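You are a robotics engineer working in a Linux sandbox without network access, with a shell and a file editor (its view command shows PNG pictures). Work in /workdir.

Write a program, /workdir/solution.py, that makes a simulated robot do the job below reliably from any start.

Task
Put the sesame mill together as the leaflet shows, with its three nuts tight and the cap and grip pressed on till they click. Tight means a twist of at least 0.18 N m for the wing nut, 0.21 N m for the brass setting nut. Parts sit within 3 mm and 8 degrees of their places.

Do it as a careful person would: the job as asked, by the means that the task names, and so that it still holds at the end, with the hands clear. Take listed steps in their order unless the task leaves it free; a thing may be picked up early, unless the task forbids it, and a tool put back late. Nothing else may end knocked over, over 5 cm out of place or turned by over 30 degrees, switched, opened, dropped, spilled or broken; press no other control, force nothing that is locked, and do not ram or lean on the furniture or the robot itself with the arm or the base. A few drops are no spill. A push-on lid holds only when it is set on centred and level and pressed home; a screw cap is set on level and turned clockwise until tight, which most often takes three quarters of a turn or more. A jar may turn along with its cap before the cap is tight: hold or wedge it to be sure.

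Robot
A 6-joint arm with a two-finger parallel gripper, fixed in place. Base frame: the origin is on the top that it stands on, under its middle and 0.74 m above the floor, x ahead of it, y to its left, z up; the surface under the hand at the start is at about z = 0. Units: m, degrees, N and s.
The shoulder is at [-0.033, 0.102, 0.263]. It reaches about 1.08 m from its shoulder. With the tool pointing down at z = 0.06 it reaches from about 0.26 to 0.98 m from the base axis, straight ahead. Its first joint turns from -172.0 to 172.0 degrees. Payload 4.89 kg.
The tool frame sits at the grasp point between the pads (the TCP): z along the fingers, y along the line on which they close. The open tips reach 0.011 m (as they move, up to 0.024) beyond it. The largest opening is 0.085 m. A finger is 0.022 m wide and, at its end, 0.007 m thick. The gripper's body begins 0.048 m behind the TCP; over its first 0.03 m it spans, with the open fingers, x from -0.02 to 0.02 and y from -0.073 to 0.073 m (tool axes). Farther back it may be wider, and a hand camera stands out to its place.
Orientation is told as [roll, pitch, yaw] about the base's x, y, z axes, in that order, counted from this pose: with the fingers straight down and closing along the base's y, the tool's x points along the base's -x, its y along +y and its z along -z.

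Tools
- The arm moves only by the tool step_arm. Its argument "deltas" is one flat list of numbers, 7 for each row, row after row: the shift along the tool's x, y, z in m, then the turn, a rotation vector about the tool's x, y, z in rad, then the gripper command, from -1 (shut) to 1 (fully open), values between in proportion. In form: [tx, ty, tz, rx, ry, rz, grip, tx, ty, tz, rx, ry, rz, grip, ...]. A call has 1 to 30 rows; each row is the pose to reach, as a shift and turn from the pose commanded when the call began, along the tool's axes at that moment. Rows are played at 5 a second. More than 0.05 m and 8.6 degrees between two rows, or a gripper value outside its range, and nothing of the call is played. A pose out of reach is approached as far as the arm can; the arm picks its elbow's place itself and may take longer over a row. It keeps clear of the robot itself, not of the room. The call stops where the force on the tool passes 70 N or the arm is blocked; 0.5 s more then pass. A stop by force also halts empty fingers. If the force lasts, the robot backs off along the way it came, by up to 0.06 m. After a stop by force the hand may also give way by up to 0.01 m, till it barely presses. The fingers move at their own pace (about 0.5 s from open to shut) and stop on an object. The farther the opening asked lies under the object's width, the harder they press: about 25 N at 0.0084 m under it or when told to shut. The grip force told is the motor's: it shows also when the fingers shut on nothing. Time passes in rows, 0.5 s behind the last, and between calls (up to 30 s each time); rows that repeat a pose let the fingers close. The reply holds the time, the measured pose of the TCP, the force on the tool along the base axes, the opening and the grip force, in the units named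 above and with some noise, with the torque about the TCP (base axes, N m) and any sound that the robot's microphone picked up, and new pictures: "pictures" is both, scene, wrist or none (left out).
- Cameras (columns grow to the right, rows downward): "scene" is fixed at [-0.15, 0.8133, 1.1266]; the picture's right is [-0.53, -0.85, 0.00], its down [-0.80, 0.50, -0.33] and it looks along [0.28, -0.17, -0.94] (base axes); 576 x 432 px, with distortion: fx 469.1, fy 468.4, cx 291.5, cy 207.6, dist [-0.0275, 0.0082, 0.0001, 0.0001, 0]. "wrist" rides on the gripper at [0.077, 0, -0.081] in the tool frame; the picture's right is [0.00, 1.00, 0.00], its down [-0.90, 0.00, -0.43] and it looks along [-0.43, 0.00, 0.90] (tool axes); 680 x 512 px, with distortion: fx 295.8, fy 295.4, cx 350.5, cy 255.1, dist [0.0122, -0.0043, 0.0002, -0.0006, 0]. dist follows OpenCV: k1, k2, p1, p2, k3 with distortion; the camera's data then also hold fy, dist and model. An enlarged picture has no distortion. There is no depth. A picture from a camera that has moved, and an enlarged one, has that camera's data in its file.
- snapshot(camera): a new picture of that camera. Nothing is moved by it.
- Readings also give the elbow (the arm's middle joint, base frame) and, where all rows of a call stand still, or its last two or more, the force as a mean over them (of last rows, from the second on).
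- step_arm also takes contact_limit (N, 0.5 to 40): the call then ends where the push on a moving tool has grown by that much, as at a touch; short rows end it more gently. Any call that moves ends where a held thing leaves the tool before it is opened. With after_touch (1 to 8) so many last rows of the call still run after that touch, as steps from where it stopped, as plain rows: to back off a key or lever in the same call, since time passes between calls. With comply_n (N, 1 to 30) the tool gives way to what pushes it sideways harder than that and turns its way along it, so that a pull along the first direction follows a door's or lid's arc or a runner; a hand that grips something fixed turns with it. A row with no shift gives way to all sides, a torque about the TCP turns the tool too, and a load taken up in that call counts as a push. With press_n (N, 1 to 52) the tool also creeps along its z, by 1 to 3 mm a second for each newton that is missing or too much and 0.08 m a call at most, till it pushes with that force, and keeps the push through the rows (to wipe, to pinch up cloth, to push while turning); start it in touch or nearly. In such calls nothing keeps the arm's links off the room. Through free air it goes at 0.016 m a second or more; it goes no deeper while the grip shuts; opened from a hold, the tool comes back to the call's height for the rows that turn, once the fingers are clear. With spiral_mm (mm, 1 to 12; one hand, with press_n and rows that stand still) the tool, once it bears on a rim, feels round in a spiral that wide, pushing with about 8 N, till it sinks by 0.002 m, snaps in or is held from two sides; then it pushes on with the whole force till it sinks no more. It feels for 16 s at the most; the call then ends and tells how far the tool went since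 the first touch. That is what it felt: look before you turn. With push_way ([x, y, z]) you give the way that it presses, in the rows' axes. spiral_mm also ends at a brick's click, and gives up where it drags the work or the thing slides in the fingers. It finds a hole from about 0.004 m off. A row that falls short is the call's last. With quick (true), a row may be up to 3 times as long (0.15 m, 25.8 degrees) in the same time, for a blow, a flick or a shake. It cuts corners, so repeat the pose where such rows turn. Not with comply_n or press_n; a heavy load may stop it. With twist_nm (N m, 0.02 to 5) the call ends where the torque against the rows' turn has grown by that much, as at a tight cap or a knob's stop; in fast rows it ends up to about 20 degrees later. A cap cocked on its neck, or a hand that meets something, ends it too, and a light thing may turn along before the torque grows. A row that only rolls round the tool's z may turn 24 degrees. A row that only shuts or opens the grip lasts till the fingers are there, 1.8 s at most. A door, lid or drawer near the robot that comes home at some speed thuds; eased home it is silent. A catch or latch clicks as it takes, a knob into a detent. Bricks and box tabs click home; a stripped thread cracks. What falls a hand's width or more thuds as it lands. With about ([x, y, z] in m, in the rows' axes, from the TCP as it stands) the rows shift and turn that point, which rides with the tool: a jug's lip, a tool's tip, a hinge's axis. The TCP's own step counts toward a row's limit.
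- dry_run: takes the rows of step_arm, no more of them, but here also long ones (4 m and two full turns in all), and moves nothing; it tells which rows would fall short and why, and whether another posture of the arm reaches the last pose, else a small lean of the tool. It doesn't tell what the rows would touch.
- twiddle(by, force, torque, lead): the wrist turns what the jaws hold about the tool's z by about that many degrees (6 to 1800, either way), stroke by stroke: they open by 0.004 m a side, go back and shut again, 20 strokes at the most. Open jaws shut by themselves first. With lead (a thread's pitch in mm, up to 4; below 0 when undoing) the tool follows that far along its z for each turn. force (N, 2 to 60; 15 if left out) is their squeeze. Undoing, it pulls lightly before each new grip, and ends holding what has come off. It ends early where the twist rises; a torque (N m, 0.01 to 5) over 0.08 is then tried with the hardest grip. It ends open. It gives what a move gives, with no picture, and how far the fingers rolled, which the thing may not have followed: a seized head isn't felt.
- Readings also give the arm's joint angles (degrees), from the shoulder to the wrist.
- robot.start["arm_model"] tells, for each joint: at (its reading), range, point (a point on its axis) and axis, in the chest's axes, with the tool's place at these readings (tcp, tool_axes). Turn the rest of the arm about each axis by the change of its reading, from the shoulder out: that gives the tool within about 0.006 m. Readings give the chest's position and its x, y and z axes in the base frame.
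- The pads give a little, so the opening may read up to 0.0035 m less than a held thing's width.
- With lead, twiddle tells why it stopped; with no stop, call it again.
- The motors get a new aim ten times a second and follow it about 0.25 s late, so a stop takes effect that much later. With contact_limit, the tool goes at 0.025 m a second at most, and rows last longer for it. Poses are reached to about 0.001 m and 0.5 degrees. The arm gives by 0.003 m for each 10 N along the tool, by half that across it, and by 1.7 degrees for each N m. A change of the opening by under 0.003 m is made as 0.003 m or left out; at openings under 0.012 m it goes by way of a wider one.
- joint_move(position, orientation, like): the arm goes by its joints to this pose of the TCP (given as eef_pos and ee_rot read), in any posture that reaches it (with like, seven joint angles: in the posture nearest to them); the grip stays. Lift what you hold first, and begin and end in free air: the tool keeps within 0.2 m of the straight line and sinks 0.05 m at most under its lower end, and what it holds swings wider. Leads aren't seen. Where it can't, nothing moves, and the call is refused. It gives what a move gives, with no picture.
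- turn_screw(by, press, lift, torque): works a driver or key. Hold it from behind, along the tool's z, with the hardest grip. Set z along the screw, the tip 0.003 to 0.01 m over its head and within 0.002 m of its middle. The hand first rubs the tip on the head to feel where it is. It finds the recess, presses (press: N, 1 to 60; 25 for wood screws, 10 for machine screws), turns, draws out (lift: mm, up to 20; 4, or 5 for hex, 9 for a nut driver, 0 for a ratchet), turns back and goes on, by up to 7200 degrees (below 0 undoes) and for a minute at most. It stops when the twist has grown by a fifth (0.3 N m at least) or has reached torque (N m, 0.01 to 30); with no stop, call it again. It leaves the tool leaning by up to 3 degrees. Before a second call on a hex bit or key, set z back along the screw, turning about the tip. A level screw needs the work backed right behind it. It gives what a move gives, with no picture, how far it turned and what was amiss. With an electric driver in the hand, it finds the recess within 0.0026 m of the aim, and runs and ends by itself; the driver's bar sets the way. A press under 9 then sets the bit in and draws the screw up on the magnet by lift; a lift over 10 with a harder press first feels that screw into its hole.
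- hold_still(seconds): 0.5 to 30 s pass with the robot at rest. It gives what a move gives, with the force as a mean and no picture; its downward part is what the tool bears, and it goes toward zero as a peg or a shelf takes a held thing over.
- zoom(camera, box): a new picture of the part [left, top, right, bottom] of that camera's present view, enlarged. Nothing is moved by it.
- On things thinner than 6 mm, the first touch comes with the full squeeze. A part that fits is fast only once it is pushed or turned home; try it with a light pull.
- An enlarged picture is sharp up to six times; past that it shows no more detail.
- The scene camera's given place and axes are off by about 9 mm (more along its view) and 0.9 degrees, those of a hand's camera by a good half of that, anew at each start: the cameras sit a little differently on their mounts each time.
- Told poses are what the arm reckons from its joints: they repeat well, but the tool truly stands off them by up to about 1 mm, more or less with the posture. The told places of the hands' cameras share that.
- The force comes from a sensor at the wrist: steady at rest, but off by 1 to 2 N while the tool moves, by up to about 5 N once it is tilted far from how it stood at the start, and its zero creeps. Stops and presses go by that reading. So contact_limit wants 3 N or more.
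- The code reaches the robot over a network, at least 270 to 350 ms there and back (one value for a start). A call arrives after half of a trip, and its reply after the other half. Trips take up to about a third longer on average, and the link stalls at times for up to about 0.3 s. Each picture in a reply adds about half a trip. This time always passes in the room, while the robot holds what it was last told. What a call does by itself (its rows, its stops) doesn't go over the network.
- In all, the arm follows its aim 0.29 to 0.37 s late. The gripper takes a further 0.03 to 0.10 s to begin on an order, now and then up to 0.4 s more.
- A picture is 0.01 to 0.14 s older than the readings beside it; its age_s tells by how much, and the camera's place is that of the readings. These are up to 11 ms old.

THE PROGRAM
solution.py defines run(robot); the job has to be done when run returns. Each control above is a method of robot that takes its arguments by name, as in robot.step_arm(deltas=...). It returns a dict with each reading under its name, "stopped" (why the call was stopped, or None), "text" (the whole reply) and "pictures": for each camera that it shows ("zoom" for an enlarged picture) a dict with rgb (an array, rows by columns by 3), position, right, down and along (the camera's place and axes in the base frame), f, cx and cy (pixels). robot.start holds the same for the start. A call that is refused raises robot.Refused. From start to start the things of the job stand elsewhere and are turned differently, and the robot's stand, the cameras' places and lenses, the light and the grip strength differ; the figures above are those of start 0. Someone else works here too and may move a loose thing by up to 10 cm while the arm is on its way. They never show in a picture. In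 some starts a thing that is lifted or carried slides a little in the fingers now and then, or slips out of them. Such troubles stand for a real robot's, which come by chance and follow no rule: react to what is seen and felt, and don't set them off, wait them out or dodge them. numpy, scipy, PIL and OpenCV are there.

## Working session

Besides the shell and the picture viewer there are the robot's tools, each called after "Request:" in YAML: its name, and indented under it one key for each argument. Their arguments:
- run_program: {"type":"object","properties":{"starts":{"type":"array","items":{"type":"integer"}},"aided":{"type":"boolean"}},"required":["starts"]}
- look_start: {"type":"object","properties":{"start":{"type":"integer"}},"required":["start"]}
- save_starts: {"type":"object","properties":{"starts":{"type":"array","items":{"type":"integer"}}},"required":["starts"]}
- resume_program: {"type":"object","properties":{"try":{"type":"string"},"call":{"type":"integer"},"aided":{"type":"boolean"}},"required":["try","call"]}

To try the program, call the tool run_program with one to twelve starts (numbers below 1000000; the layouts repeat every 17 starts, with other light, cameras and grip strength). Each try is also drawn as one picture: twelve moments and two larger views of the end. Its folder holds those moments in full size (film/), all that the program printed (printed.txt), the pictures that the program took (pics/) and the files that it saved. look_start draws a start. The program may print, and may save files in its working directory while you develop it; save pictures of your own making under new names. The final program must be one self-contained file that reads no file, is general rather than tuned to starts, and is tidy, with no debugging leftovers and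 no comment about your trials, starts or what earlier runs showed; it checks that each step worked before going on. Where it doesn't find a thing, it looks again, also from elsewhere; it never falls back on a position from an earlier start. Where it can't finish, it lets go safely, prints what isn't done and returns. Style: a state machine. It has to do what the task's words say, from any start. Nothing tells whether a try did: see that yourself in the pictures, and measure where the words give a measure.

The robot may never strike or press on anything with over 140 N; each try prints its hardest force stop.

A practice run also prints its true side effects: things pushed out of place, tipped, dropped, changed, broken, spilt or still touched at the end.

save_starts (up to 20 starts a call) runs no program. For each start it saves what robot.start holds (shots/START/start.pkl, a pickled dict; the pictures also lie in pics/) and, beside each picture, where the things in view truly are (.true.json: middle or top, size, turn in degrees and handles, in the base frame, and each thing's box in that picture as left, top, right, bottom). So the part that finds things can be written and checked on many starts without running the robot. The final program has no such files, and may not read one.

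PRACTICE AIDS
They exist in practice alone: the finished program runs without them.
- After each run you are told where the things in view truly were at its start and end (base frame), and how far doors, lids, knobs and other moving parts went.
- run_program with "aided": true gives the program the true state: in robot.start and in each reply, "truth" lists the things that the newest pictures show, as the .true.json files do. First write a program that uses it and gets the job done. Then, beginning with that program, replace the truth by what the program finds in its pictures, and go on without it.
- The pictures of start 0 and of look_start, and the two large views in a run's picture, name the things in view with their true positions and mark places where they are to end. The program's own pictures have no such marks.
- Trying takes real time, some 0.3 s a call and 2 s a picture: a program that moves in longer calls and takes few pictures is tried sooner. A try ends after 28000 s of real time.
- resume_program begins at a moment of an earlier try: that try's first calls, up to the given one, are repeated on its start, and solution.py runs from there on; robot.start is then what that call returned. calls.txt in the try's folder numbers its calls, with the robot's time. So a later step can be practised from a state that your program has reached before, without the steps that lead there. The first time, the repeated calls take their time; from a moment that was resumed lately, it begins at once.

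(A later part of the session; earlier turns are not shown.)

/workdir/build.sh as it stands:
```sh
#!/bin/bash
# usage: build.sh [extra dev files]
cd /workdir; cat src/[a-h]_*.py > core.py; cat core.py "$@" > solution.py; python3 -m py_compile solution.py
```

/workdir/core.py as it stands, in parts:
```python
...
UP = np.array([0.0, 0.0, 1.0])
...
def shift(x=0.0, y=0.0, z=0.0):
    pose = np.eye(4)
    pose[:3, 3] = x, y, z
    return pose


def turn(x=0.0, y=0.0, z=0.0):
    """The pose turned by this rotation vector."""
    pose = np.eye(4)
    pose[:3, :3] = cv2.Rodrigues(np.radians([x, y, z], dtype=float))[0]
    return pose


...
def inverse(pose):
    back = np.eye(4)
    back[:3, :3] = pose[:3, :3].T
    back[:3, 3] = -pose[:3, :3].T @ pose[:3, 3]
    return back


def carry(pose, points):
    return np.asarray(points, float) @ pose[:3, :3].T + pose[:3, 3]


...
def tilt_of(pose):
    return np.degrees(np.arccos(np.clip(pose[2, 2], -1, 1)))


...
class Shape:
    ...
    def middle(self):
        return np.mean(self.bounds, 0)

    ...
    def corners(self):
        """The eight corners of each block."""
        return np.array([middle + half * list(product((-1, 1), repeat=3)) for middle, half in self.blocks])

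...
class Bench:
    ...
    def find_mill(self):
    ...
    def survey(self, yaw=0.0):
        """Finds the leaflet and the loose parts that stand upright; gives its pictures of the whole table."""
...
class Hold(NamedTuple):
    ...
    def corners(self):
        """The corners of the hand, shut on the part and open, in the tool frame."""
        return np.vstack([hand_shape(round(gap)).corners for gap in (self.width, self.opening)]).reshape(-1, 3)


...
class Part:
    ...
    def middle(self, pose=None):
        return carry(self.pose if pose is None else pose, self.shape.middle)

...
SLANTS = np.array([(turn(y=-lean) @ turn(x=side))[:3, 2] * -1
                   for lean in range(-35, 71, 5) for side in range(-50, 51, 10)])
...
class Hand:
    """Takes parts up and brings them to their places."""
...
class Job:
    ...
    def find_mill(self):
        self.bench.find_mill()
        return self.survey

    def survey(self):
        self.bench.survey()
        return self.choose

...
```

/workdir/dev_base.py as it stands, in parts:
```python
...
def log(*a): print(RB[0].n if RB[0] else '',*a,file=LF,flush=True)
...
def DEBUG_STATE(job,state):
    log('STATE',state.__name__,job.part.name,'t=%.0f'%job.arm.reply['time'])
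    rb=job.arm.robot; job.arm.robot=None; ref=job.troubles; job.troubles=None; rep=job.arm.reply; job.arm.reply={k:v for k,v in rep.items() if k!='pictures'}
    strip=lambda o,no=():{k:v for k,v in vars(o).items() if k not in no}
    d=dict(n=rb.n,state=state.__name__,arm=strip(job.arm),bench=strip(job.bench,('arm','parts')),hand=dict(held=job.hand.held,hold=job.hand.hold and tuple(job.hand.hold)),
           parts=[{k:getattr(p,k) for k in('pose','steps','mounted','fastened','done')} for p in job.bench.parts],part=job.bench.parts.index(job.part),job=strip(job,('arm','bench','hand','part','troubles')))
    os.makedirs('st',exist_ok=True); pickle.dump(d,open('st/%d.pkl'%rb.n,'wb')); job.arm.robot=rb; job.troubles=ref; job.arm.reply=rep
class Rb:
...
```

```bash
cd /workdir && cat > dev_turn.py <<'E'

_landing=landing
def worst(part,hold,most=71):
    held=inverse(hold.tool); ups=SLANTS[SLANTS[:,2]<-np.cos(np.radians(most))]
    foot=(carry(held,part.shape.cloud)@ups.T).min(0); lowest=np.minimum(foot,(hold.corners()@ups.T).min(0)-1)
    costs=-np.degrees(np.arccos(np.clip(ups@held[:3,2],-1,1)))/6+(foot-lowest)/8
    best=costs.argmin(); tool=shift(z=-lowest[best]+EXTRA); tool[:3,:3]=Rotation.align_vectors([UP],[ups[best]])[0].as_matrix()
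    return shift(*-part.middle(tool@held)[:2])@tool@held,costs[best]
_shift=Hand.plan_shift
def plan_shift(self,part):
    h=_shift(self,part)
    if h is not None:
        t=part.pose@h.tool; pose,c=landing(part,h); ang=lambda t:(np.degrees(np.arctan2(t[2,0],-t[2,2])),np.degrees(np.arcsin(t[2,1])))
        log('  SHIFT',part.name,'from t%.0f w%.0f c%.1f pick%.0f,%.0f put%.0f,%.0f tilt%.0f fall%.0f'%(tilt_of(part.pose),h.width,h.cost,*ang(t),*ang(pose@h.tool),tilt_of(pose),carry(pose,part.shape.cloud)[:,2].min()))
    return h
Hand.plan_shift=plan_shift
_free=Hand.free_places
def free_places(self,part,pose,cloud):
    if landing is worst:
        seat=part.seat; part.seat=turn(z=RNG.uniform(0,360)); period=part.shape.period; part.shape.period=360
        out=_free(self,part,pose,cloud); part.seat=seat; part.shape.period=period; return out
    return _free(self,part,pose,cloud)
Hand.free_places=free_places
class One(Job):
    def waiting(self): return [self.target]+[p for p in self.bench.parts if p is not self.target]
    def choose(self): self.part=self.target; return self.find if self.part.pose is None else self.take
def until(job,state,stop,most):
    for n in range(most):
        if state.__name__ in stop: return n
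        DEBUG_STATE(job,state)
        try: state=state()
        except job.troubles as e: log('  SETBACK',e); state=job.recover
        job.part.steps+=1
def run(robot):
    global landing,EXTRA,RNG
    RNG=np.random.default_rng(int(robot.start['pictures']['wrist']['rgb'].sum()))
    job=One(Rb(robot)); One.target=job.part; job.find_mill(); job.survey(); b=job.bench
    pool=[p for p in b.parts if not p.name.startswith('second') and p.kind not in('wing nut','drawer')]
    w=np.array([{'bush':.5,'spacer':.5,'hopper':.6}.get(p.kind,1) for p in pool])
    for part in b.parts[7:9]+[pool[i] for i in RNG.choice(len(pool),3,replace=False,p=w/w.sum())]:
        job.part=One.target=part; job.last_seen=None; log('CASE',part.name)
        if part.pose is None and until(job,job.find,('take',),5) is None: continue
        landing=worst; ok=True; want=RNG.choice([60,120]) if part.kind not in('bush','spacer','collar','runner') else 60
        for rep in range(2):
            EXTRA=RNG.uniform(10,45) if part.kind in('drawer','crank','wing nut','hopper') else RNG.uniform(0,8); job.last_seen=part.middle()
            ok=until(job,job.set_aside,('take',),6) is not None
            if not ok or tilt_of(part.pose)>want: break
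        landing=_landing; part.doubts=[]
        if not ok: log('RESULT',part.name,'lost while tumbling'); until(job,job.recover,('find','check'),1); continue
        t0=tilt_of(part.pose); n=until(job,job.take,('put','check'),25) if t0>20 else 0
        log('RESULT',part.name,'from t%.0f'%t0,'steps',n)
        if t0>20: until(job,job.recover,('find','check'),1)
E
./build.sh dev_base.py dev_turn.py; OMP_NUM_THREADS=1 python3 t23.py 0
```

```text
036_start119 0 drawer:NONE bush:NONE disc:NONE wing nut:SHIFT
034_start103 0 
030_start36 0 drawer:c6
034_start105 0 drawer:c6
027_start4 0 spacer:c6
030_start5 0 grip:c6
029_start23 0 drawer:c6
029_start24 0 
030_start42 0 
034_start111 0 
034_start112 0 bush:SHIFT
034_start113 0 drawer:c6 nut:c15
034_start114 0 
034_start115 0 drawer:c6
034_start116 0 
034_start117 0 drawer:c6
034_start118 0 
```

```bash
cd /workdir && ./build.sh dev_base.py dev_turn.py && tail -3 solution.py
```

```text
        t0=tilt_of(part.pose); n=until(job,job.take,('put','check'),25) if t0>20 else 0
        log('RESULT',part.name,'from t%.0f'%t0,'steps',n)
        if t0>20: until(job,job.recover,('find','check'),1)
```

Request:
run_program:
  starts: [0,1,2,3,4,6,7,8,9,11,12,13]
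  aided: true

```text
start 0: the program ran to its end; ended at 1025 s after 392 calls; force stops 0; side effects: none; picture: runs/038_start0/film.png
truly, at the start (base frame, m): meal drawer middle [0.305, 0.436, 0.017], turned -73.0 degrees; short brass bush middle [0.075, 0.712, 0.007], turned -86.0 degrees; lower grinding disc middle [0.083, 0.899, 0.006], turned -66.0 degrees; mill runner middle [0.085, 0.807, 0.033], turned -94.0 degrees; mill housing middle [0.401, 0.924, 0.022], turned -124.0 degrees; white spacer middle [0.167, 0.294, 0.006], turned -98.0 degrees; white spacer middle [0.258, 0.212, 0.006], turned -68.0 degrees; steel hopper middle [0.23, 0.732, 0.016], turned -82.0 degrees; mill crank middle [0.362, 0.322, 0.012], turned -82.0 degrees; blue collar middle [0.102, 0.384, 0.004], turned -114.0 degrees; wing nut middle [0.089, 0.445, 0.01], turned -86.0 degrees; wing nut middle [0.297, 0.28, 0.01], turned -89.0 degrees; crank grip middle [0.011, 0.449, 0.018], turned -109.0 degrees; brass setting nut middle [0.137, 0.476, 0.007], turned -53.0 degrees; axle cap middle [0.214, 0.323, 0.008], turned -98.0 degrees; thumb nut middle [0.223, 0.126, 0.009], turned 180.0 degrees
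truly, at the end (base frame, m): meal drawer middle [0.29, 0.83, 0.017], turned -90.0 degrees; short brass bush middle [0.075, 0.712, 0.007], turned -86.0 degrees; lower grinding disc middle [0.083, 0.899, 0.006], turned -66.0 degrees; mill runner middle [0.05, 0.801, 0.033], turned 90.0 degrees; mill housing middle [0.401, 0.924, 0.022], turned -124.0 degrees; white spacer middle [0.167, 0.294, 0.006], turned -98.0 degrees; white spacer middle [0.258, 0.212, 0.006], turned -68.0 degrees; steel hopper middle [0.23, 0.732, 0.016], turned -82.0 degrees; mill crank middle [0.261, 0.41, 0.012], turned -90.0 degrees; blue collar middle [0.14, 0.38, 0.004], turned 149.0 degrees; wing nut middle [0.049, 0.32, 0.01], turned 179.0 degrees; wing nut middle [0.29, 0.32, 0.01], turned -1.0 degrees; crank grip middle [0.011, 0.449, 0.018], turned -109.0 degrees; brass setting nut middle [0.137, 0.476, 0.007], turned -53.0 degrees; axle cap middle [0.214, 0.323, 0.008], turned -98.0 degrees; thumb nut middle [0.143, 0.126, 0.009], turned 180.0 degrees

start 1: the program ran to its end; ended at 1141 s after 409 calls; force stops 0; side effects: none; picture: runs/038_start1/film.png
truly, at the start (base frame, m): meal drawer middle [0.164, 0.486, 0.017], turned -81.0 degrees; short brass bush middle [0.156, 0.704, 0.007], turned -51.0 degrees; lower grinding disc middle [0.073, 0.898, 0.006], turned -54.0 degrees; mill runner middle [0.071, 0.813, 0.033], turned -96.0 degrees; mill housing middle [0.294, 0.941, 0.022], turned -118.0 degrees; white spacer middle [0.097, 0.294, 0.006], turned -129.0 degrees; white spacer middle [0.409, 0.313, 0.006], turned -76.0 degrees; steel hopper middle [0.254, 0.773, 0.016], turned -76.0 degrees; mill crank middle [0.316, 0.311, 0.012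], turned -99.0 degrees; blue collar middle [0.218, 0.35, 0.004], turned -63.0 degrees; wing nut middle [0.299, 0.412, 0.01], turned -93.0 degrees; wing nut middle [0.254, 0.405, 0.01], turned -103.0 degrees; crank grip middle [0.096, 0.387, 0.018], turned -112.0 degrees; brass setting nut middle [0.053, 0.574, 0.007], turned -104.0 degrees; axle cap middle [0.078, 0.34, 0.008], turned -117.0 degrees
truly, at the end (base frame, m): meal drawer middle [0.164, 0.486, 0.017], turned -81.0 degrees; short brass bush middle [0.156, 0.704, 0.007], turned -51.0 degrees; lower grinding disc middle [0.05, 0.5, 0.006], turned 161.0 degrees; mill runner middle [0.08, 0.77, 0.033], turned -30.0 degrees; mill housing middle [0.294, 0.941, 0.022], turned -118.0 degrees; white spacer middle [0.097, 0.294, 0.006], turned -129.0 degrees; white spacer middle [0.409, 0.313, 0.006], turned -76.0 degrees; steel hopper middle [0.254, 0.773, 0.016], turned -76.0 degrees; mill crank middle [0.316, 0.311, 0.012], turned -99.0 degrees; blue collar middle [0.218, 0.35, 0.004], turned -63.0 degrees; wing nut middle [0.049, 0.681, 0.01], turned -179.0 degrees; wing nut middle [0.291, 0.441, 0.01], turned -179.0 degrees; crank grip middle [0.096, 0.387, 0.018], turned -112.0 degrees; brass setting nut middle [0.053, 0.574, 0.007], turned -104.0 degrees; axle cap middle [0.051, 0.35, 0.008], turned -18.0 degrees; thumb nut middle [0.143, 0.126, 0.009], turned -180.0 degrees

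start 2: the program ran to its end; ended at 1096 s after 394 calls; force stops 0; side effects: none; picture: runs/038_start2/film.png
truly, at the start (base frame, m): meal drawer middle [0.218, 0.453, 0.017], turned -87.0 degrees; short brass bush middle [0.142, 0.675, 0.007], turned -103.0 degrees; lower grinding disc middle [0.085, 0.933, 0.006], turned -67.0 degrees; mill runner middle [0.152, 0.808, 0.033], turned -60.0 degrees; mill housing middle [0.289, 0.926, 0.022], turned -71.0 degrees; white spacer middle [0.194, 0.196, 0.006], turned -107.0 degrees; white spacer middle [0.325, 0.238, 0.006], turned -88.0 degrees; steel hopper middle [0.277, 0.756, 0.016], turned -90.0 degrees; mill crank middle [0.297, 0.331, 0.012], turned -74.0 degrees; blue collar middle [0.072, 0.358, 0.004], turned -103.0 degrees; wing nut middle [0.191, 0.369, 0.01], turned -111.0 degrees; wing nut middle [0.096, 0.408, 0.01], turned -69.0 degrees; crank grip middle [0.145, 0.375, 0.018], turned -77.0 degrees; brass setting nut middle [0.088, 0.484, 0.007], turned -102.0 degrees; axle cap middle [0.229, 0.33, 0.008], turned -99.0 degrees
truly, at the end (base frame, m): meal drawer middle [0.218, 0.453, 0.017], turned -87.0 degrees; short brass bush middle [0.142, 0.675, 0.007], turned -103.0 degrees; lower grinding disc middle [0.085, 0.933, 0.006], turned -67.0 degrees; mill runner middle [0.152, 0.808, 0.033], turned -60.0 degrees; mill housing middle [0.171, 0.319, 0.022], turned -91.0 degrees; white spacer middle [0.194, 0.196, 0.006], turned -107.0 degrees; white spacer middle [0.325, 0.238, 0.006], turned -88.0 degrees; steel hopper middle [-0.016, 0.433, 0.016], turned 30.0 degrees; mill crank middle [0.26, 0.77, 0.012], turned -135.0 degrees; blue collar middle [0.074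, 0.354, 0.004], turned -103.0 degrees; wing nut middle [0.05, 0.83, 0.01], turned 179.0 degrees; wing nut middle [0.05, 0.71, 0.01], turned -1.0 degrees; crank grip middle [0.134, 0.383, 0.018], turned -75.0 degrees; brass setting nut middle [0.088, 0.484, 0.007], turned -102.0 degrees; axle cap middle [0.229, 0.33, 0.008], turned -99.0 degrees; mill leaflet middle [0.451, 0.613, 0.133], turned -93.0 degrees

start 3: the program ran to its end; ended at 989 s after 351 calls; force stops 0; side effects: none; picture: runs/038_start3/film.png
truly, at the start (base frame, m): meal drawer middle [0.188, 0.466, 0.017], turned -106.0 degrees; short brass bush middle [0.112, 0.704, 0.007], turned -117.0 degrees; lower grinding disc middle [0.033, 0.795, 0.006], turned -130.0 degrees; mill runner middle [0.169, 0.829, 0.033], turned -82.0 degrees; mill housing middle [0.387, 0.895, 0.022], turned -94.0 degrees; white spacer middle [0.211, 0.236, 0.006], turned -81.0 degrees; white spacer middle [0.27, 0.218, 0.006], turned -78.0 degrees; steel hopper middle [0.276, 0.721, 0.016], turned -79.0 degrees; mill crank middle [0.382, 0.384, 0.012], turned -58.0 degrees; blue collar middle [0.215, 0.317, 0.004], turned -66.0 degrees; wing nut middle [0.328, 0.474, 0.01], turned -120.0 degrees; wing nut middle [0.307, 0.401, 0.01], turned -122.0 degrees; crank grip middle [0.05, 0.52, 0.018], turned -96.0 degrees; brass setting nut middle [0.1, 0.572, 0.007], turned -98.0 degrees; axle cap middle [0.264, 0.359, 0.008], turned -121.0 degrees
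truly, at the end (base frame, m): meal drawer middle [0.188, 0.466, 0.017], turned -106.0 degrees; short brass bush middle [0.112, 0.704, 0.007], turned -117.0 degrees; lower grinding disc middle [0.051, 0.799, 0.006], turned -90.0 degrees; mill runner middle [0.17, 0.829, 0.033], turned 30.0 degrees; mill housing middle [0.387, 0.895, 0.022], turned -94.0 degrees; white spacer middle [0.211, 0.236, 0.006], turned -81.0 degrees; white spacer middle [0.27, 0.218, 0.006], turned -78.0 degrees; steel hopper middle [0.276, 0.721, 0.016], turned -79.0 degrees; mill crank middle [0.382, 0.384, 0.012], turned -58.0 degrees; blue collar middle [0.211, 0.313, 0.004], turned 41.0 degrees; wing nut middle [0.05, 0.41, 0.01], turned -2.0 degrees; wing nut middle [0.109, 0.35, 0.01], turned -1.0 degrees; crank grip middle [0.05, 0.52, 0.018], turned -96.0 degrees; brass setting nut middle [0.1, 0.572, 0.007], turned -98.0 degrees; axle cap middle [0.264, 0.359, 0.008], turned -121.0 degrees

start 4: the program ran to its end; ended at 991 s after 364 calls; force stops 0; side effects: none; picture: runs/038_start4/film.png
truly, at the start (base frame, m): meal drawer middle [0.322, 0.489, 0.017], turned -108.0 degrees; short brass bush middle [0.067, 0.678, 0.007], turned -90.0 degrees; lower grinding disc middle [0.101, 0.906, 0.006], turned -76.0 degrees; mill runner middle [0.138, 0.795, 0.033], turned -73.0 degrees; mill housing middle [0.219, 0.954, 0.022], turned -71.0 degrees; white spacer middle [0.079, 0.22, 0.006], turned -56.0 degrees; white spacer middle [0.394, 0.284, 0.006], turned -96.0 degrees; steel hopper middle [0.277, 0.722, 0.016], turned -88.0 degrees; mill crank middle [0.386, 0.37, 0.012], turned -93.0 degrees; blue collar middle [0.272, 0.319, 0.004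], turned -128.0 degrees; wing nut middle [0.331, 0.397, 0.01], turned -118.0 degrees; wing nut middle [0.318, 0.335, 0.01], turned -89.0 degrees; crank grip middle [0.212, 0.425, 0.018], turned -98.0 degrees; brass setting nut middle [0.071, 0.58, 0.007], turned -77.0 degrees; axle cap middle [0.256, 0.384, 0.008], turned -77.0 degrees
truly, at the end (base frame, m): meal drawer middle [0.322, 0.489, 0.017], turned -108.0 degrees; short brass bush middle [0.067, 0.678, 0.007], turned -90.0 degrees; lower grinding disc middle [0.101, 0.906, 0.006], turned -76.0 degrees; mill runner middle [0.051, 0.32, 0.033], turned -150.0 degrees; mill housing middle [0.219, 0.954, 0.022], turned -71.0 degrees; white spacer middle [0.394, 0.284, 0.006], turned -96.0 degrees; steel hopper middle [0.081, 0.79, 0.03], turned 140.0 degrees; mill crank middle [0.386, 0.37, 0.012], turned -93.0 degrees; blue collar middle [0.272, 0.319, 0.004], turned -128.0 degrees; wing nut middle [0.08, 0.41, 0.01], turned -178.0 degrees; crank grip middle [0.17, 0.771, 0.018], turned -44.0 degrees; brass setting nut middle [0.071, 0.58, 0.007], turned -77.0 degrees; axle cap middle [0.256, 0.384, 0.008], turned -77.0 degrees; mill leaflet middle [0.54, 0.638, 0.133], turned -95.0 degrees

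start 6: the program ran to its end; ended at 2991 s after 1018 calls; force stops 0; side effects: none; picture: runs/038_start6/film.png
truly, at the start (base frame, m): meal drawer middle [0.208, 0.484, 0.017], turned -77.0 degrees; short brass bush middle [0.253, 0.755, 0.007], turned -89.0 degrees; lower grinding disc middle [0.111, 0.894, 0.006], turned -81.0 degrees; mill runner middle [0.081, 0.77, 0.033], turned -68.0 degrees; mill housing middle [0.272, 0.919, 0.022], turned -100.0 degrees; white spacer middle [0.343, 0.261, 0.006], turned -60.0 degrees; white spacer middle [0.232, 0.325, 0.006], turned -67.0 degrees; steel hopper middle [0.368, 0.686, 0.016], turned -102.0 degrees; mill crank middle [0.386, 0.419, 0.012], turned -124.0 degrees; blue collar middle [0.061, 0.351, 0.004], turned -61.0 degrees; wing nut middle [0.3, 0.381, 0.01], turned -77.0 degrees; wing nut middle [0.104, 0.296, 0.01], turned -90.0 degrees; crank grip middle [0.112, 0.394, 0.018], turned -110.0 degrees; brass setting nut middle [0.104, 0.51, 0.007], turned -112.0 degrees; axle cap middle [0.21, 0.275, 0.008], turned -118.0 degrees; mill leaflet middle [0.547, 0.523, 0.133], turned -92.0 degrees
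truly, at the end (base frame, m): meal drawer middle [0.208, 0.484, 0.017], turned -77.0 degrees; short brass bush middle [0.253, 0.755, 0.007], turned -89.0 degrees; lower grinding disc middle [0.111, 0.894, 0.006], turned -81.0 degrees; mill runner middle [0.055, 0.741, 0.033], turned -89.0 degrees; mill housing middle [0.272, 0.919, 0.022], turned -100.0 degrees; white spacer middle [0.343, 0.261, 0.006], turned -60.0 degrees; white spacer middle [0.232, 0.325, 0.006], turned -67.0 degrees; steel hopper middle [0.368, 0.686, 0.016], turned -102.0 degrees; mill crank middle [0.199, 0.38, 0.012], turned -91.0 degrees; blue collar middle [0.061, 0.351, 0.004], turned -61.0 degrees; wing nut middle [0.05, 0.44, 0.01], turned 1.0 degrees; wing nut middle [0.141, 0.32, 0.01], turned 0.0 degrees; crank grip middle [0.112, 0.394, 0.018], turned -110.0 degrees; brass setting nut middle [0.104, 0.51, 0.007], turned -112.0 degrees; axle cap middle [0.291, 0.379, 0.008], turned -139.0 degrees

start 7: the program ran to its end; ended at 2275 s after 873 calls; force stops 0; side effects: none; picture: runs/038_start7/film.png
truly, at the start (base frame, m): meal drawer middle [0.253, 0.438, 0.017], turned -85.0 degrees; short brass bush middle [0.111, 0.643, 0.007], turned -86.0 degrees; lower grinding disc middle [0.187, 0.91, 0.006], turned -94.0 degrees; mill runner middle [0.102, 0.816, 0.033], turned -76.0 degrees; mill housing middle [0.338, 0.942, 0.022], turned -66.0 degrees; white spacer middle [0.125, 0.372, 0.006], turned -52.0 degrees; white spacer middle [0.374, 0.37, 0.006], turned -94.0 degrees; steel hopper middle [0.262, 0.767, 0.016], turned -87.0 degrees; mill crank middle [0.354, 0.456, 0.012], turned -97.0 degrees; blue collar middle [0.25, 0.291, 0.004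], turned -79.0 degrees; wing nut middle [0.234, 0.353, 0.01], turned -109.0 degrees; wing nut middle [0.074, 0.353, 0.01], turned -60.0 degrees; crank grip middle [0.086, 0.419, 0.018], turned -73.0 degrees; brass setting nut middle [0.147, 0.484, 0.007], turned -115.0 degrees; axle cap middle [0.039, 0.411, 0.008], turned -74.0 degrees
truly, at the end (base frame, m): meal drawer middle [0.253, 0.438, 0.017], turned -85.0 degrees; short brass bush middle [0.111, 0.643, 0.007], turned -86.0 degrees; lower grinding disc middle [0.2, 0.349, 0.006], turned -90.0 degrees; mill runner middle [0.102, 0.816, 0.033], turned -76.0 degrees; mill housing middle [0.338, 0.942, 0.022], turned -66.0 degrees; white spacer middle [0.125, 0.372, 0.006], turned -52.0 degrees; white spacer middle [0.374, 0.37, 0.006], turned -94.0 degrees; steel hopper middle [0.262, 0.767, 0.016], turned -87.0 degrees; mill crank middle [0.354, 0.456, 0.012], turned -97.0 degrees; blue collar middle [0.25, 0.291, 0.004], turned -79.0 degrees; wing nut middle [0.05, 0.709, 0.01], turned 1.0 degrees; wing nut middle [0.05, 0.319, 0.01], turned 1.0 degrees; crank grip middle [0.051, 0.5, 0.018], turned 46.0 degrees; brass setting nut middle [0.29, 0.353, 0.007], turned 170.0 degrees; axle cap middle [0.039, 0.411, 0.008], turned -74.0 degrees; thumb nut middle [0.223, 0.126, 0.009], turned 180.0 degrees

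start 8: the program ran to its end; ended at 1089 s after 394 calls; force stops 0; side effects: none; picture: runs/038_start8/film.png
truly, at the start (base frame, m): meal drawer middle [0.57, 0.114, 0.017], turned -120.0 degrees; short brass bush middle [0.6, 0.432, 0.007], turned -151.0 degrees; lower grinding disc middle [0.714, 0.589, 0.006], turned -149.0 degrees; mill runner middle [0.619, 0.51, 0.033], turned -148.0 degrees; mill housing middle [0.859, 0.486, 0.022], turned -108.0 degrees; white spacer middle [0.373, 0.022, 0.006], turned -102.0 degrees; white spacer middle [0.407, -0.055, 0.006], turned -97.0 degrees; steel hopper middle [0.688, 0.33, 0.016], turned -121.0 degrees; mill crank middle [0.449, 0.012, 0.012], turned -118.0 degrees; blue collar middle [0.342, 0.057, 0.004], turned -129.0 degrees; wing nut middle [0.449, 0.159, 0.01], turned -152.0 degrees; wing nut middle [0.431, 0.097, 0.01], turned -166.0 degrees; crank grip middle [0.338, 0.241, 0.018], turned -121.0 degrees; brass setting nut middle [0.489, 0.24, 0.007], turned -167.0 degrees; axle cap middle [0.381, 0.076, 0.008], turned -121.0 degrees
truly, at the end (base frame, m): meal drawer middle [0.57, 0.114, 0.017], turned -120.0 degrees; short brass bush middle [0.581, 0.466, 0.007], turned -139.0 degrees; lower grinding disc middle [0.714, 0.589, 0.006], turned -149.0 degrees; mill runner middle [0.708, 0.467, 0.033], turned -15.0 degrees; mill housing middle [0.859, 0.486, 0.022], turned -108.0 degrees; white spacer middle [0.389, 0.318, 0.006], turned -180.0 degrees; steel hopper middle [0.688, 0.33, 0.016], turned -121.0 degrees; mill crank middle [0.449, 0.012, 0.012], turned -118.0 degrees; wing nut middle [0.41, 0.17, 0.01], turned 133.0 degrees; wing nut middle [0.305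, 0.149, 0.01], turned 121.0 degrees; crank grip middle [0.338, 0.241, 0.018], turned -121.0 degrees; brass setting nut middle [0.489, 0.24, 0.007], turned -167.0 degrees

start 9: the program ran to its end; ended at 1166 s after 431 calls; force stops 1, the hardest at 70 N; side effects: none; picture: runs/038_start9/film.png
truly, at the start (base frame, m): meal drawer middle [0.297, 0.447, 0.017], turned -94.0 degrees; short brass bush middle [0.051, 0.668, 0.007], turned -129.0 degrees; lower grinding disc middle [0.168, 0.794, 0.006], turned -101.0 degrees; mill runner middle [0.058, 0.801, 0.033], turned -93.0 degrees; mill housing middle [0.28, 0.955, 0.022], turned -77.0 degrees; white spacer middle [0.247, 0.288, 0.006], turned -111.0 degrees; white spacer middle [0.228, 0.225, 0.006], turned -68.0 degrees; steel hopper middle [0.278, 0.765, 0.016], turned -82.0 degrees; mill crank middle [0.304, 0.352, 0.012], turned -76.0 degrees; blue collar middle [0.238, 0.349, 0.004], turned -61.0 degrees; wing nut middle [0.093, 0.479, 0.01], turned -100.0 degrees; wing nut middle [0.096, 0.424, 0.01], turned -78.0 degrees; crank grip middle [0.137, 0.511, 0.018], turned -108.0 degrees; brass setting nut middle [0.081, 0.576, 0.007], turned -88.0 degrees; axle cap middle [0.203, 0.4, 0.008], turned -113.0 degrees
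truly, at the end (base frame, m): meal drawer middle [0.297, 0.447, 0.017], turned -94.0 degrees; short brass bush middle [0.05, 0.68, 0.007], turned 98.0 degrees; lower grinding disc middle [0.168, 0.794, 0.006], turned -101.0 degrees; mill runner middle [0.058, 0.801, 0.033], turned -93.0 degrees; mill housing middle [0.28, 0.955, 0.022], turned -77.0 degrees; white spacer middle [0.247, 0.288, 0.006], turned -111.0 degrees; steel hopper middle [0.278, 0.765, 0.016], turned -82.0 degrees; mill crank middle [0.304, 0.352, 0.012], turned -76.0 degrees; blue collar middle [0.013, 0.499, 0.004], turned 69.0 degrees; wing nut middle [0.14, 0.319, 0.01], turned 0.0 degrees; wing nut middle [0.05, 0.38, 0.01], turned 179.0 degrees; crank grip middle [0.111, 0.44, 0.018], turned 74.0 degrees; brass setting nut middle [0.081, 0.576, 0.007], turned -88.0 degrees; axle cap middle [0.203, 0.4, 0.008], turned -113.0 degrees

start 11: the program ran to its end; ended at 1809 s after 591 calls; force stops 0; side effects: cp nut1 tipped; mill setting on the floor; cp nut1 was pushed out of place; picture: runs/038_start11/film.png
truly, at the start (base frame, m): meal drawer middle [0.26, 0.453, 0.017], turned -94.0 degrees; short brass bush middle [0.174, 0.787, 0.007], turned -81.0 degrees; lower grinding disc middle [0.064, 0.907, 0.006], turned -117.0 degrees; mill runner middle [0.061, 0.798, 0.033], turned -111.0 degrees; mill housing middle [0.188, 0.922, 0.022], turned -97.0 degrees; white spacer middle [0.207, 0.308, 0.006], turned -80.0 degrees; white spacer middle [0.405, 0.277, 0.006], turned -64.0 degrees; steel hopper middle [0.28, 0.736, 0.016], turned -123.0 degrees; mill crank middle [0.358, 0.44, 0.012], turned -96.0 degrees; blue collar middle [0.016, 0.372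, 0.004], turned -105.0 degrees; wing nut middle [0.255, 0.337, 0.01], turned -120.0 degrees; wing nut middle [0.297, 0.375, 0.01], turned -100.0 degrees; crank grip middle [0.184, 0.387, 0.018], turned -105.0 degrees; brass setting nut middle [0.175, 0.524, 0.007], turned -107.0 degrees; axle cap middle [0.102, 0.384, 0.008], turned -60.0 degrees
truly, at the end (base frame, m): meal drawer middle [0.26, 0.453, 0.017], turned -94.0 degrees; short brass bush middle [0.174, 0.787, 0.007], turned -81.0 degrees; lower grinding disc middle [0.08, 0.71, 0.006], turned -90.0 degrees; mill runner middle [0.061, 0.798, 0.033], turned -111.0 degrees; mill housing middle [0.14, 0.319, 0.022], turned 90.0 degrees; white spacer middle [0.207, 0.308, 0.006], turned -80.0 degrees; white spacer middle [0.405, 0.277, 0.006], turned -64.0 degrees; steel hopper middle [0.28, 0.736, 0.016], turned -123.0 degrees; mill crank middle [0.358, 0.44, 0.012], turned -96.0 degrees; blue collar middle [0.016, 0.372, 0.004], turned -105.0 degrees; wing nut middle [0.255, 0.337, 0.01], turned -120.0 degrees; wing nut middle [0.045, 0.476, 0.007], turned -121.0 degrees; crank grip middle [0.184, 0.387, 0.018], turned -105.0 degrees; axle cap middle [0.097, 0.371, 0.008], turned -55.0 degrees; thumb nut middle [0.086, 0.469, 0.009], turned -54.0 degrees

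start 12: the program ran to its end; ended at 1291 s after 254 calls; force stops 0; side effects: mill nut1 is still touched; picture: runs/038_start12/film.png
truly, at the start (base frame, m): meal drawer middle [0.33, 0.43, 0.017], turned -103.0 degrees; short brass bush middle [0.139, 0.73, 0.007], turned -87.0 degrees; lower grinding disc middle [0.077, 0.929, 0.006], turned -81.0 degrees; mill runner middle [0.074, 0.731, 0.033], turned -71.0 degrees; mill housing middle [0.216, 0.911, 0.022], turned -109.0 degrees; white spacer middle [0.156, 0.214, 0.006], turned -52.0 degrees; white spacer middle [0.247, 0.21, 0.006], turned -56.0 degrees; steel hopper middle [0.238, 0.721, 0.016], turned -70.0 degrees; mill crank middle [0.348, 0.309, 0.012], turned -83.0 degrees; blue collar middle [0.088, 0.386, 0.004], turned -66.0 degrees; wing nut middle [0.196, 0.45, 0.01], turned -124.0 degrees; wing nut middle [0.104, 0.315, 0.01], turned -90.0 degrees; crank grip middle [0.232, 0.358, 0.018], turned -75.0 degrees; brass setting nut middle [0.109, 0.482, 0.007], turned -113.0 degrees; axle cap middle [0.024, 0.342, 0.008], turned -76.0 degrees
truly, at the end (base frame, m): meal drawer middle [0.33, 0.43, 0.017], turned -103.0 degrees; short brass bush middle [0.139, 0.73, 0.007], turned -87.0 degrees; lower grinding disc middle [0.077, 0.929, 0.006], turned -81.0 degrees; mill runner middle [0.074, 0.731, 0.033], turned -71.0 degrees; mill housing middle [0.216, 0.911, 0.022], turned -109.0 degrees; white spacer middle [0.156, 0.214, 0.006], turned -52.0 degrees; white spacer middle [0.247, 0.21, 0.006], turned -56.0 degrees; steel hopper middle [0.238, 0.721, 0.016], turned -70.0 degrees; blue collar middle [0.088, 0.386, 0.004], turned -66.0 degrees; wing nut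 middle [0.164, 0.407, 0.01], turned 94.0 degrees; wing nut middle [0.147, 0.313, 0.022], turned -134.0 degrees; crank grip middle [0.232, 0.358, 0.018], turned -75.0 degrees; brass setting nut middle [0.109, 0.482, 0.007], turned -113.0 degrees; axle cap middle [0.024, 0.342, 0.008], turned -76.0 degrees

start 13: the program ran to its end; ended at 1099 s after 390 calls; force stops 0; side effects: none; picture: runs/038_start13/film.png
truly, at the start (base frame, m): meal drawer middle [0.235, 0.476, 0.017], turned -108.0 degrees; short brass bush middle [0.109, 0.667, 0.007], turned -95.0 degrees; lower grinding disc middle [0.053, 0.873, 0.006], turned -123.0 degrees; mill runner middle [0.174, 0.825, 0.033], turned -73.0 degrees; mill housing middle [0.197, 0.965, 0.022], turned -91.0 degrees; white spacer middle [0.13, 0.254, 0.006], turned -80.0 degrees; white spacer middle [0.272, 0.261, 0.006], turned -72.0 degrees; steel hopper middle [0.302, 0.795, 0.016], turned -75.0 degrees; mill crank middle [0.331, 0.351, 0.012], turned -55.0 degrees; blue collar middle [0.205, 0.332, 0.004], turned -95.0 degrees; wing nut middle [0.253, 0.391, 0.01], turned -108.0 degrees; wing nut middle [0.253, 0.323, 0.01], turned -82.0 degrees; crank grip middle [0.112, 0.446, 0.018], turned -68.0 degrees; brass setting nut middle [0.136, 0.504, 0.007], turned -86.0 degrees; axle cap middle [0.116, 0.321, 0.008], turned -61.0 degrees; thumb nut middle [0.223, 0.126, 0.009], turned 180.0 degrees
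truly, at the end (base frame, m): meal drawer middle [0.235, 0.476, 0.017], turned -108.0 degrees; short brass bush middle [0.109, 0.667, 0.007], turned -95.0 degrees; lower grinding disc middle [0.05, 0.379, 0.006], turned -90.0 degrees; mill runner middle [0.174, 0.825, 0.033], turned -73.0 degrees; mill housing middle [0.197, 0.965, 0.022], turned -91.0 degrees; white spacer middle [0.13, 0.254, 0.006], turned -80.0 degrees; white spacer middle [0.272, 0.261, 0.006], turned -72.0 degrees; steel hopper middle [0.302, 0.795, 0.016], turned -75.0 degrees; mill crank middle [0.386, 0.48, 0.012], turned -131.0 degrees; blue collar middle [0.205, 0.332, 0.004], turned -95.0 degrees; wing nut middle [0.05, 0.74, 0.01], turned 1.0 degrees; wing nut middle [0.253, 0.323, 0.01], turned -82.0 degrees; crank grip middle [0.141, 0.41, 0.018], turned -135.0 degrees; brass setting nut middle [0.136, 0.504, 0.007], turned -86.0 degrees; axle cap middle [0.116, 0.321, 0.008], turned -61.0 degrees; mill leaflet middle [0.517, 0.669, 0.133], turned -88.0 degrees
```

```bash
cd /workdir; for r in runs/038_start*; do echo "== $r"; grep -E "RESULT|SETBACK|left the tool|force" $r/log.txt | cut -c1-130 | awk '{k=$0; sub(/^[0-9]+ +/,"",k); if(k==p){n++}else{if(n)print "      x" n+1; n=0; print} p=k} END{if(n)print "      x" n+1}'; done
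```

```text
== runs/038_start0
116 RESULT first wing nut from t90 steps 4
175 RESULT second wing nut from t120 steps 4
255 RESULT crank from t90 steps 10
323 RESULT runner from t110 steps 4
384 RESULT blue collar from t90 steps 4
== runs/038_start1
83   SETBACK it is not between the pads
      x3
182 RESULT first wing nut from t90 steps 19
216     > step_arm stopped in row 2: the held thing left the tool; the commanded pose is now the measured one
216   SETBACK it is not between the pads
237 RESULT second wing nut from t90 steps 5
297 RESULT runner from t110 steps 4
349 RESULT lower disc from t0 steps 0
401 RESULT axle cap from t90 steps 4
== runs/038_start11
120 RESULT first wing nut from t0 steps 0
142   SETBACK it is not to be seen
      x6
442 RESULT brass setting nut lost while tumbling
520 RESULT housing from t180 steps 7
583 RESULT lower disc from t90 steps 4
== runs/038_start12
65   SETBACK it is not between the pads
79 RESULT first wing nut from t0 steps 0
106   SETBACK it is not between the pads
      x2
189     > step_arm stopped in row 2: the held thing left the tool; the commanded pose is now the measured one
189   SETBACK it is not between the pads
233   SETBACK there is no free place to set it down
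      x6
238 RESULT second wing nut from t90 steps None
239   SETBACK there is no free place to set it down
239   SETBACK the fingers have no room round it
240   SETBACK there is no free place to set it down
      x4
243 RESULT axle cap lost while tumbling
244   SETBACK there is no free place to set it down
244   SETBACK the fingers have no room round it
245   SETBACK there is no free place to set it down
      x4
248 RESULT lower disc lost while tumbling
249   SETBACK there is no free place to set it down
249   SETBACK the fingers have no room round it
250   SETBACK there is no free place to set it down
      x4
253 RESULT crank grip lost while tumbling
254   SETBACK there is no free place to set it down
== runs/038_start13
132 RESULT first wing nut from t0 steps 0
218 RESULT second wing nut from t120 steps 4
279 RESULT lower disc from t90 steps 4
342 RESULT crank grip from t83 steps 4
376   SETBACK it is not between the pads
390 RESULT crank from t0 steps 0
== runs/038_start2
88   SETBACK it is not between the pads
      x2
126 RESULT first wing nut from t90 steps 9
189 RESULT second wing nut from t120 steps 4
273 RESULT housing from t180 steps 7
327 RESULT hopper from t0 steps 0
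379 RESULT crank from t90 steps 4
== runs/038_start3
72   SETBACK it is not between the pads
93 RESULT first wing nut from t90 steps 5
177 RESULT second wing nut from t90 steps 4
229 RESULT blue collar from t0 steps 0
281 RESULT lower disc from t90 steps 4
343 RESULT runner from t110 steps 4
== runs/038_start4
62   SETBACK it is not between the pads
104 RESULT first wing nut from t90 steps 8
140   SETBACK it is not between the pads
      x2
189 RESULT second wing nut from t90 steps 9
251 RESULT runner from t110 steps 4
303 RESULT hopper from t8 steps 0
356 RESULT crank grip from t83 steps 4
== runs/038_start6
99   SETBACK it is not between the pads
      x3
224 RESULT first wing nut from t107 steps 15
288 RESULT second wing nut from t120 steps 4
346 RESULT axle cap from t139 steps 4
425   SETBACK it is no longer where it was
446 RESULT crank from t90 steps 7
540   SETBACK it is not to be seen
      x12
1014 RESULT runner from t109 steps None
== runs/038_start7
87 RESULT first wing nut from t120 steps 4
145   SETBACK it is not between the pads
166 RESULT second wing nut from t90 steps 5
289 RESULT crank grip from t180 steps 7
532 RESULT lower disc from t180 steps None
869 RESULT brass setting nut from t180 steps None
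== runs/038_start8
113 RESULT first wing nut from t90 steps 4
150   SETBACK it is not between the pads
191 RESULT second wing nut from t90 steps 8
258 RESULT runner from t110 steps 4
318 RESULT first spacer from t90 steps 4
386 RESULT brass bush from t90 steps 4
== runs/038_start9
64   SETBACK it is not between the pads
      x2
127 RESULT first wing nut from t90 steps 12
171   SETBACK it is not between the pads
189     > step_arm stopped in row 1: the force on the tool passed its limit at 70 N (the readings are from after the stop); the co
216 RESULT second wing nut from t90 steps 8
252   SETBACK it is not between the pads
266 RESULT blue collar from t0 steps 0
364 RESULT crank grip from t180 steps 7
423 RESULT brass bush from t90 steps 4
```

```bash
cd /workdir && f(){ echo "== $1"; awk -v a=$2 -v b=$3 '$1>=a && $1<=b' runs/038_start$1/log.txt | grep -E "SHIFT|examine|SETBACK|RESULT|CASE|>" | sed -E 's/ z\[[^]]*\]//g; s/ +/ /g' | cut -c1-170; }; f 1 60 240; f 9 40 220; f 12 60 236
```

```text
== 1
79 examine first wing nut [0.32 0.32] 0.8 | est [ 86.8 704.2 6.9] true [ 87 704 7] t90 y-55.0 [254 405 10] t0 y-103.0
80 SHIFT first wing nut from t90 w33 c4.5 pick-0,0 put65,-0 tilt25 fall0
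83 SETBACK it is not between the pads
97 examine first wing nut [0.35 0.35] 0.85 | est [121.5 716.8 6.7] true [121 717 7] t121 y100.0 [254 405 10] t0 y-103.0
99 SHIFT first wing nut from t120 w34 c5.2 pick40,0 put-35,0 tilt45 fall0
119 examine first wing nut [0.25 0.25] 0.71 | est [ 49.7 692.9 6.7] true [ 50 693 7] t121 y-178.0 [254 405 10] t0 y-103.0
120 SHIFT first wing nut from t120 w34 c3.2 pick10,0 put-35,-0 tilt75 fall0
140 examine first wing nut [0.3 0.3] 0.76 | est [ 52.1 681.1 6.9] true [ 52 681 7] t90 y-180.0 [254 405 10] t0 y-103.0
141 SHIFT first wing nut from t90 w33 c10.9 pick30,0 put-35,0 tilt25 fall-0
144 SETBACK it is not between the pads
158 examine first wing nut [0.32 0.32] 0.8 | est [ 42.4 665.3 6.9] true [ 42 665 7] t90 y-146.0 [254 405 10] t0 y-103.0
159 SHIFT first wing nut from t90 w33 c10.9 pick-30,0 put60,0 tilt0 fall5
162 SETBACK it is not between the pads
176 examine first wing nut [0.29 0.29] 0.77 | est [ 56.4 645.3 9.5] true [ 56 645 10] t0 y-108.0 [254 405 10] t0 y-103.0
182 RESULT first wing nut from t90 steps 19
190 CASE second wing nut
191 SHIFT second wing nut from t0 w34 c2.2 pick-30,0 put70,0 tilt100 fall32
212 examine second wing nut [0.29 0.29] 0.74 | est [321.3 419.4 6.9] true [ 49 681 10] t0 y-179.0 [321 419 7] t90 y-119.0
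213 SHIFT second wing nut from t90 w33 c4.5 pick-0,-0 put65,0 tilt25 fall-0
216 > step_arm stopped in row 2: the held thing left the tool; the commanded pose is now the measured one
216 SETBACK it is not between the pads
230 examine second wing nut [0.29 0.29] 0.8 | est [337.4 411. 9.5] true [ 49 681 10] t0 y-179.0 [338 411 10] t0 y153.0
237 RESULT second wing nut from t90 steps 5
== 9
60 examine first wing nut [0.29 0.29] 0.78 | est [ 51.1 400.2 6.9] true [ 93 479 10] t0 y-100.0 [ 52 400 7] t90 y3.0
61 SHIFT first wing nut from t90 w33 c4.5 pick0,0 put65,0 tilt25 fall-0
64 SETBACK it is not between the pads
78 examine first wing nut [0.33 0.33] 0.8 | est [ 52.1 365.4 6.9] true [ 93 479 10] t0 y-100.0 [ 53 365 7] t90 y10.0
79 SHIFT first wing nut from t90 w33 c4.5 pick-0,0 put65,0 tilt25 fall-0
83 SETBACK it is not between the pads
97 examine first wing nut [0.32 0.32] 0.79 | est [ 64.1 377.6 6.9] true [ 93 479 10] t0 y-100.0 [ 65 377 7] t90 y49.0
99 SHIFT first wing nut from t90 w33 c10.9 pick30,0 put-35,0 tilt25 fall-0
120 examine first wing nut [0.28 0.28] 0.79 | est [ 39.8 371. 9.5] true [ 93 479 10] t0 y-100.0 [ 40 371 10] t0 y-137.0
127 RESULT first wing nut from t90 steps 12
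135 CASE second wing nut
136 SHIFT second wing nut from t0 w34 c2.2 pick-30,0 put70,-0 tilt100 fall57
157 examine second wing nut [0.31 0.31] 0.79 | est [159.1 318.4 6.9] true [160 318 7] t90 y-87.0 [ 50 380 10] t0 y179.0
168 SHIFT second wing nut from t90 w33 c10.9 pick30,-0 put-35,0 tilt25 fall-0
171 SETBACK it is not between the pads
185 examine second wing nut [0.28 0.28] 0.75 | est [120.8 323.4 6.9] true [121 323 7] t90 y-111.0 [ 50 380 10] t0 y179.0
186 SHIFT second wing nut from t90 w33 c4.5 pick0,0 put65,-0 tilt25 fall-0
189 > step_arm stops so far: 1, the hardest at 70 N
189 > step_arm stopped in row 1: the force on the tool passed its limit at 70 N (the readings are from after the stop); the commanded pose is now the measured one
190 > step_arm stops so far: 1, the hardest at 70 N
192 > joint_move stops so far: 1, the hardest at 70 N
193 > step_arm stops so far: 1, the hardest at 70 N
194 > step_arm stops so far: 1, the hardest at 70 N
195 > step_arm stops so far: 1, the hardest at 70 N
196 > step_arm stops so far: 1, the hardest at 70 N
197 > step_arm stops so far: 1, the hardest at 70 N
198 > step_arm stops so far: 1, the hardest at 70 N
199 > step_arm stops so far: 1, the hardest at 70 N
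200 > step_arm stops so far: 1, the hardest at 70 N
202 > step_arm stops so far: 1, the hardest at 70 N
204 > step_arm stops so far: 1, the hardest at 70 N
206 > step_arm stops so far: 1, the hardest at 70 N
208 > step_arm stops so far: 1, the hardest at 70 N
209 examine second wing nut [0.27 0.27] 0.77 | est [139.3 331.7 9.5] true [140 331 10] t0 y32.0 [ 50 380 10] t0 y179.0
211 > joint_move stops so far: 1, the hardest at 70 N
212 > step_arm stops so far: 1, the hardest at 70 N
214 > step_arm stops so far: 1, the hardest at 70 N
215 > step_arm stops so far: 1, the hardest at 70 N
216 > step_arm stops so far: 1, the hardest at 70 N
216 RESULT second wing nut from t90 steps 8
217 > hold_still stops so far: 1, the hardest at 70 N
219 > step_arm stops so far: 1, the hardest at 70 N
220 > step_arm stops so far: 1, the hardest at 70 N
== 12
60 examine first wing nut [0.31 0.31] 0.82 | est [162.5 429. 6.9] true [163 429 7] t90 y3.0 [104 315 10] t0 y-90.0
61 SHIFT first wing nut from t90 w33 c4.5 pick0,-0 put70,-0 tilt160 fall25
65 SETBACK it is not between the pads
79 examine first wing nut [0.29 0.29] 0.79 | est [163.5 406.6 9.5] true [164 407 10] t0 y94.0 [104 315 10] t0 y-90.0
79 RESULT first wing nut from t0 steps 0
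79 CASE second wing nut
80 SHIFT second wing nut from t0 w34 c2.2 pick-30,-0 put70,-0 tilt100 fall30
102 examine second wing nut [0.34 0.34] 0.84 | est [139.3 336.4 6.9] true [164 407 10] t0 y94.0 [140 337 7] t90 y5.0
103 SHIFT second wing nut from t90 w33 c4.5 pick0,0 put65,-0 tilt25 fall0
106 SETBACK it is not between the pads
120 examine second wing nut [0.29 0.29] 0.79 | est [152.5 298.4 6.7] true [164 407 10] t0 y94.0 [153 299 7] t121 y25.0
146 SHIFT second wing nut from t120 w34 c3.0 pick0,-0 put-35,-0 tilt85 fall2
166 examine second wing nut [0.32 0.32] 0.81 | est [141.7 320.1 6.9] true [164 407 10] t0 y94.0 [142 321 7] t90 y15.0
167 SHIFT second wing nut from t90 w33 c4.5 pick0,-0 put65,-0 tilt25 fall-0
171 SETBACK it is not between the pads
185 examine second wing nut [0.31 0.31] 0.81 | est [141.9 355.5 6.8] true [164 407 10] t0 y94.0 [142 356 7] t90 y0.0
186 SHIFT second wing nut from t90 w33 c10.9 pick-30,-0 put60,0 tilt0 fall5
189 > step_arm stopped in row 2: the held thing left the tool; the commanded pose is now the measured one
189 SETBACK it is not between the pads
203 examine second wing nut [0.33 0.33] 0.8 | est [126.9 311.3 6.7] true [164 407 10] t0 y94.0 [127 312 7] t121 y130.0
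204 SHIFT second wing nut from t120 w34 c3.0 pick0,-0 put65,0 tilt55 fall0
227 examine second wing nut [0.31 0.31] 0.81 | est [146.2 312.1 6.7] true [164 407 10] t0 y94.0 [147 313 7] t121 y-135.0
228 SHIFT second wing nut from t120 w34 c5.4 pick50,-0 put-35,-0 tilt35 fall-0
233 SETBACK there is no free place to set it down
234 SETBACK there is no free place to set it down
235 SETBACK there is no free place to set it down
236 SETBACK there is no free place to set it down
```

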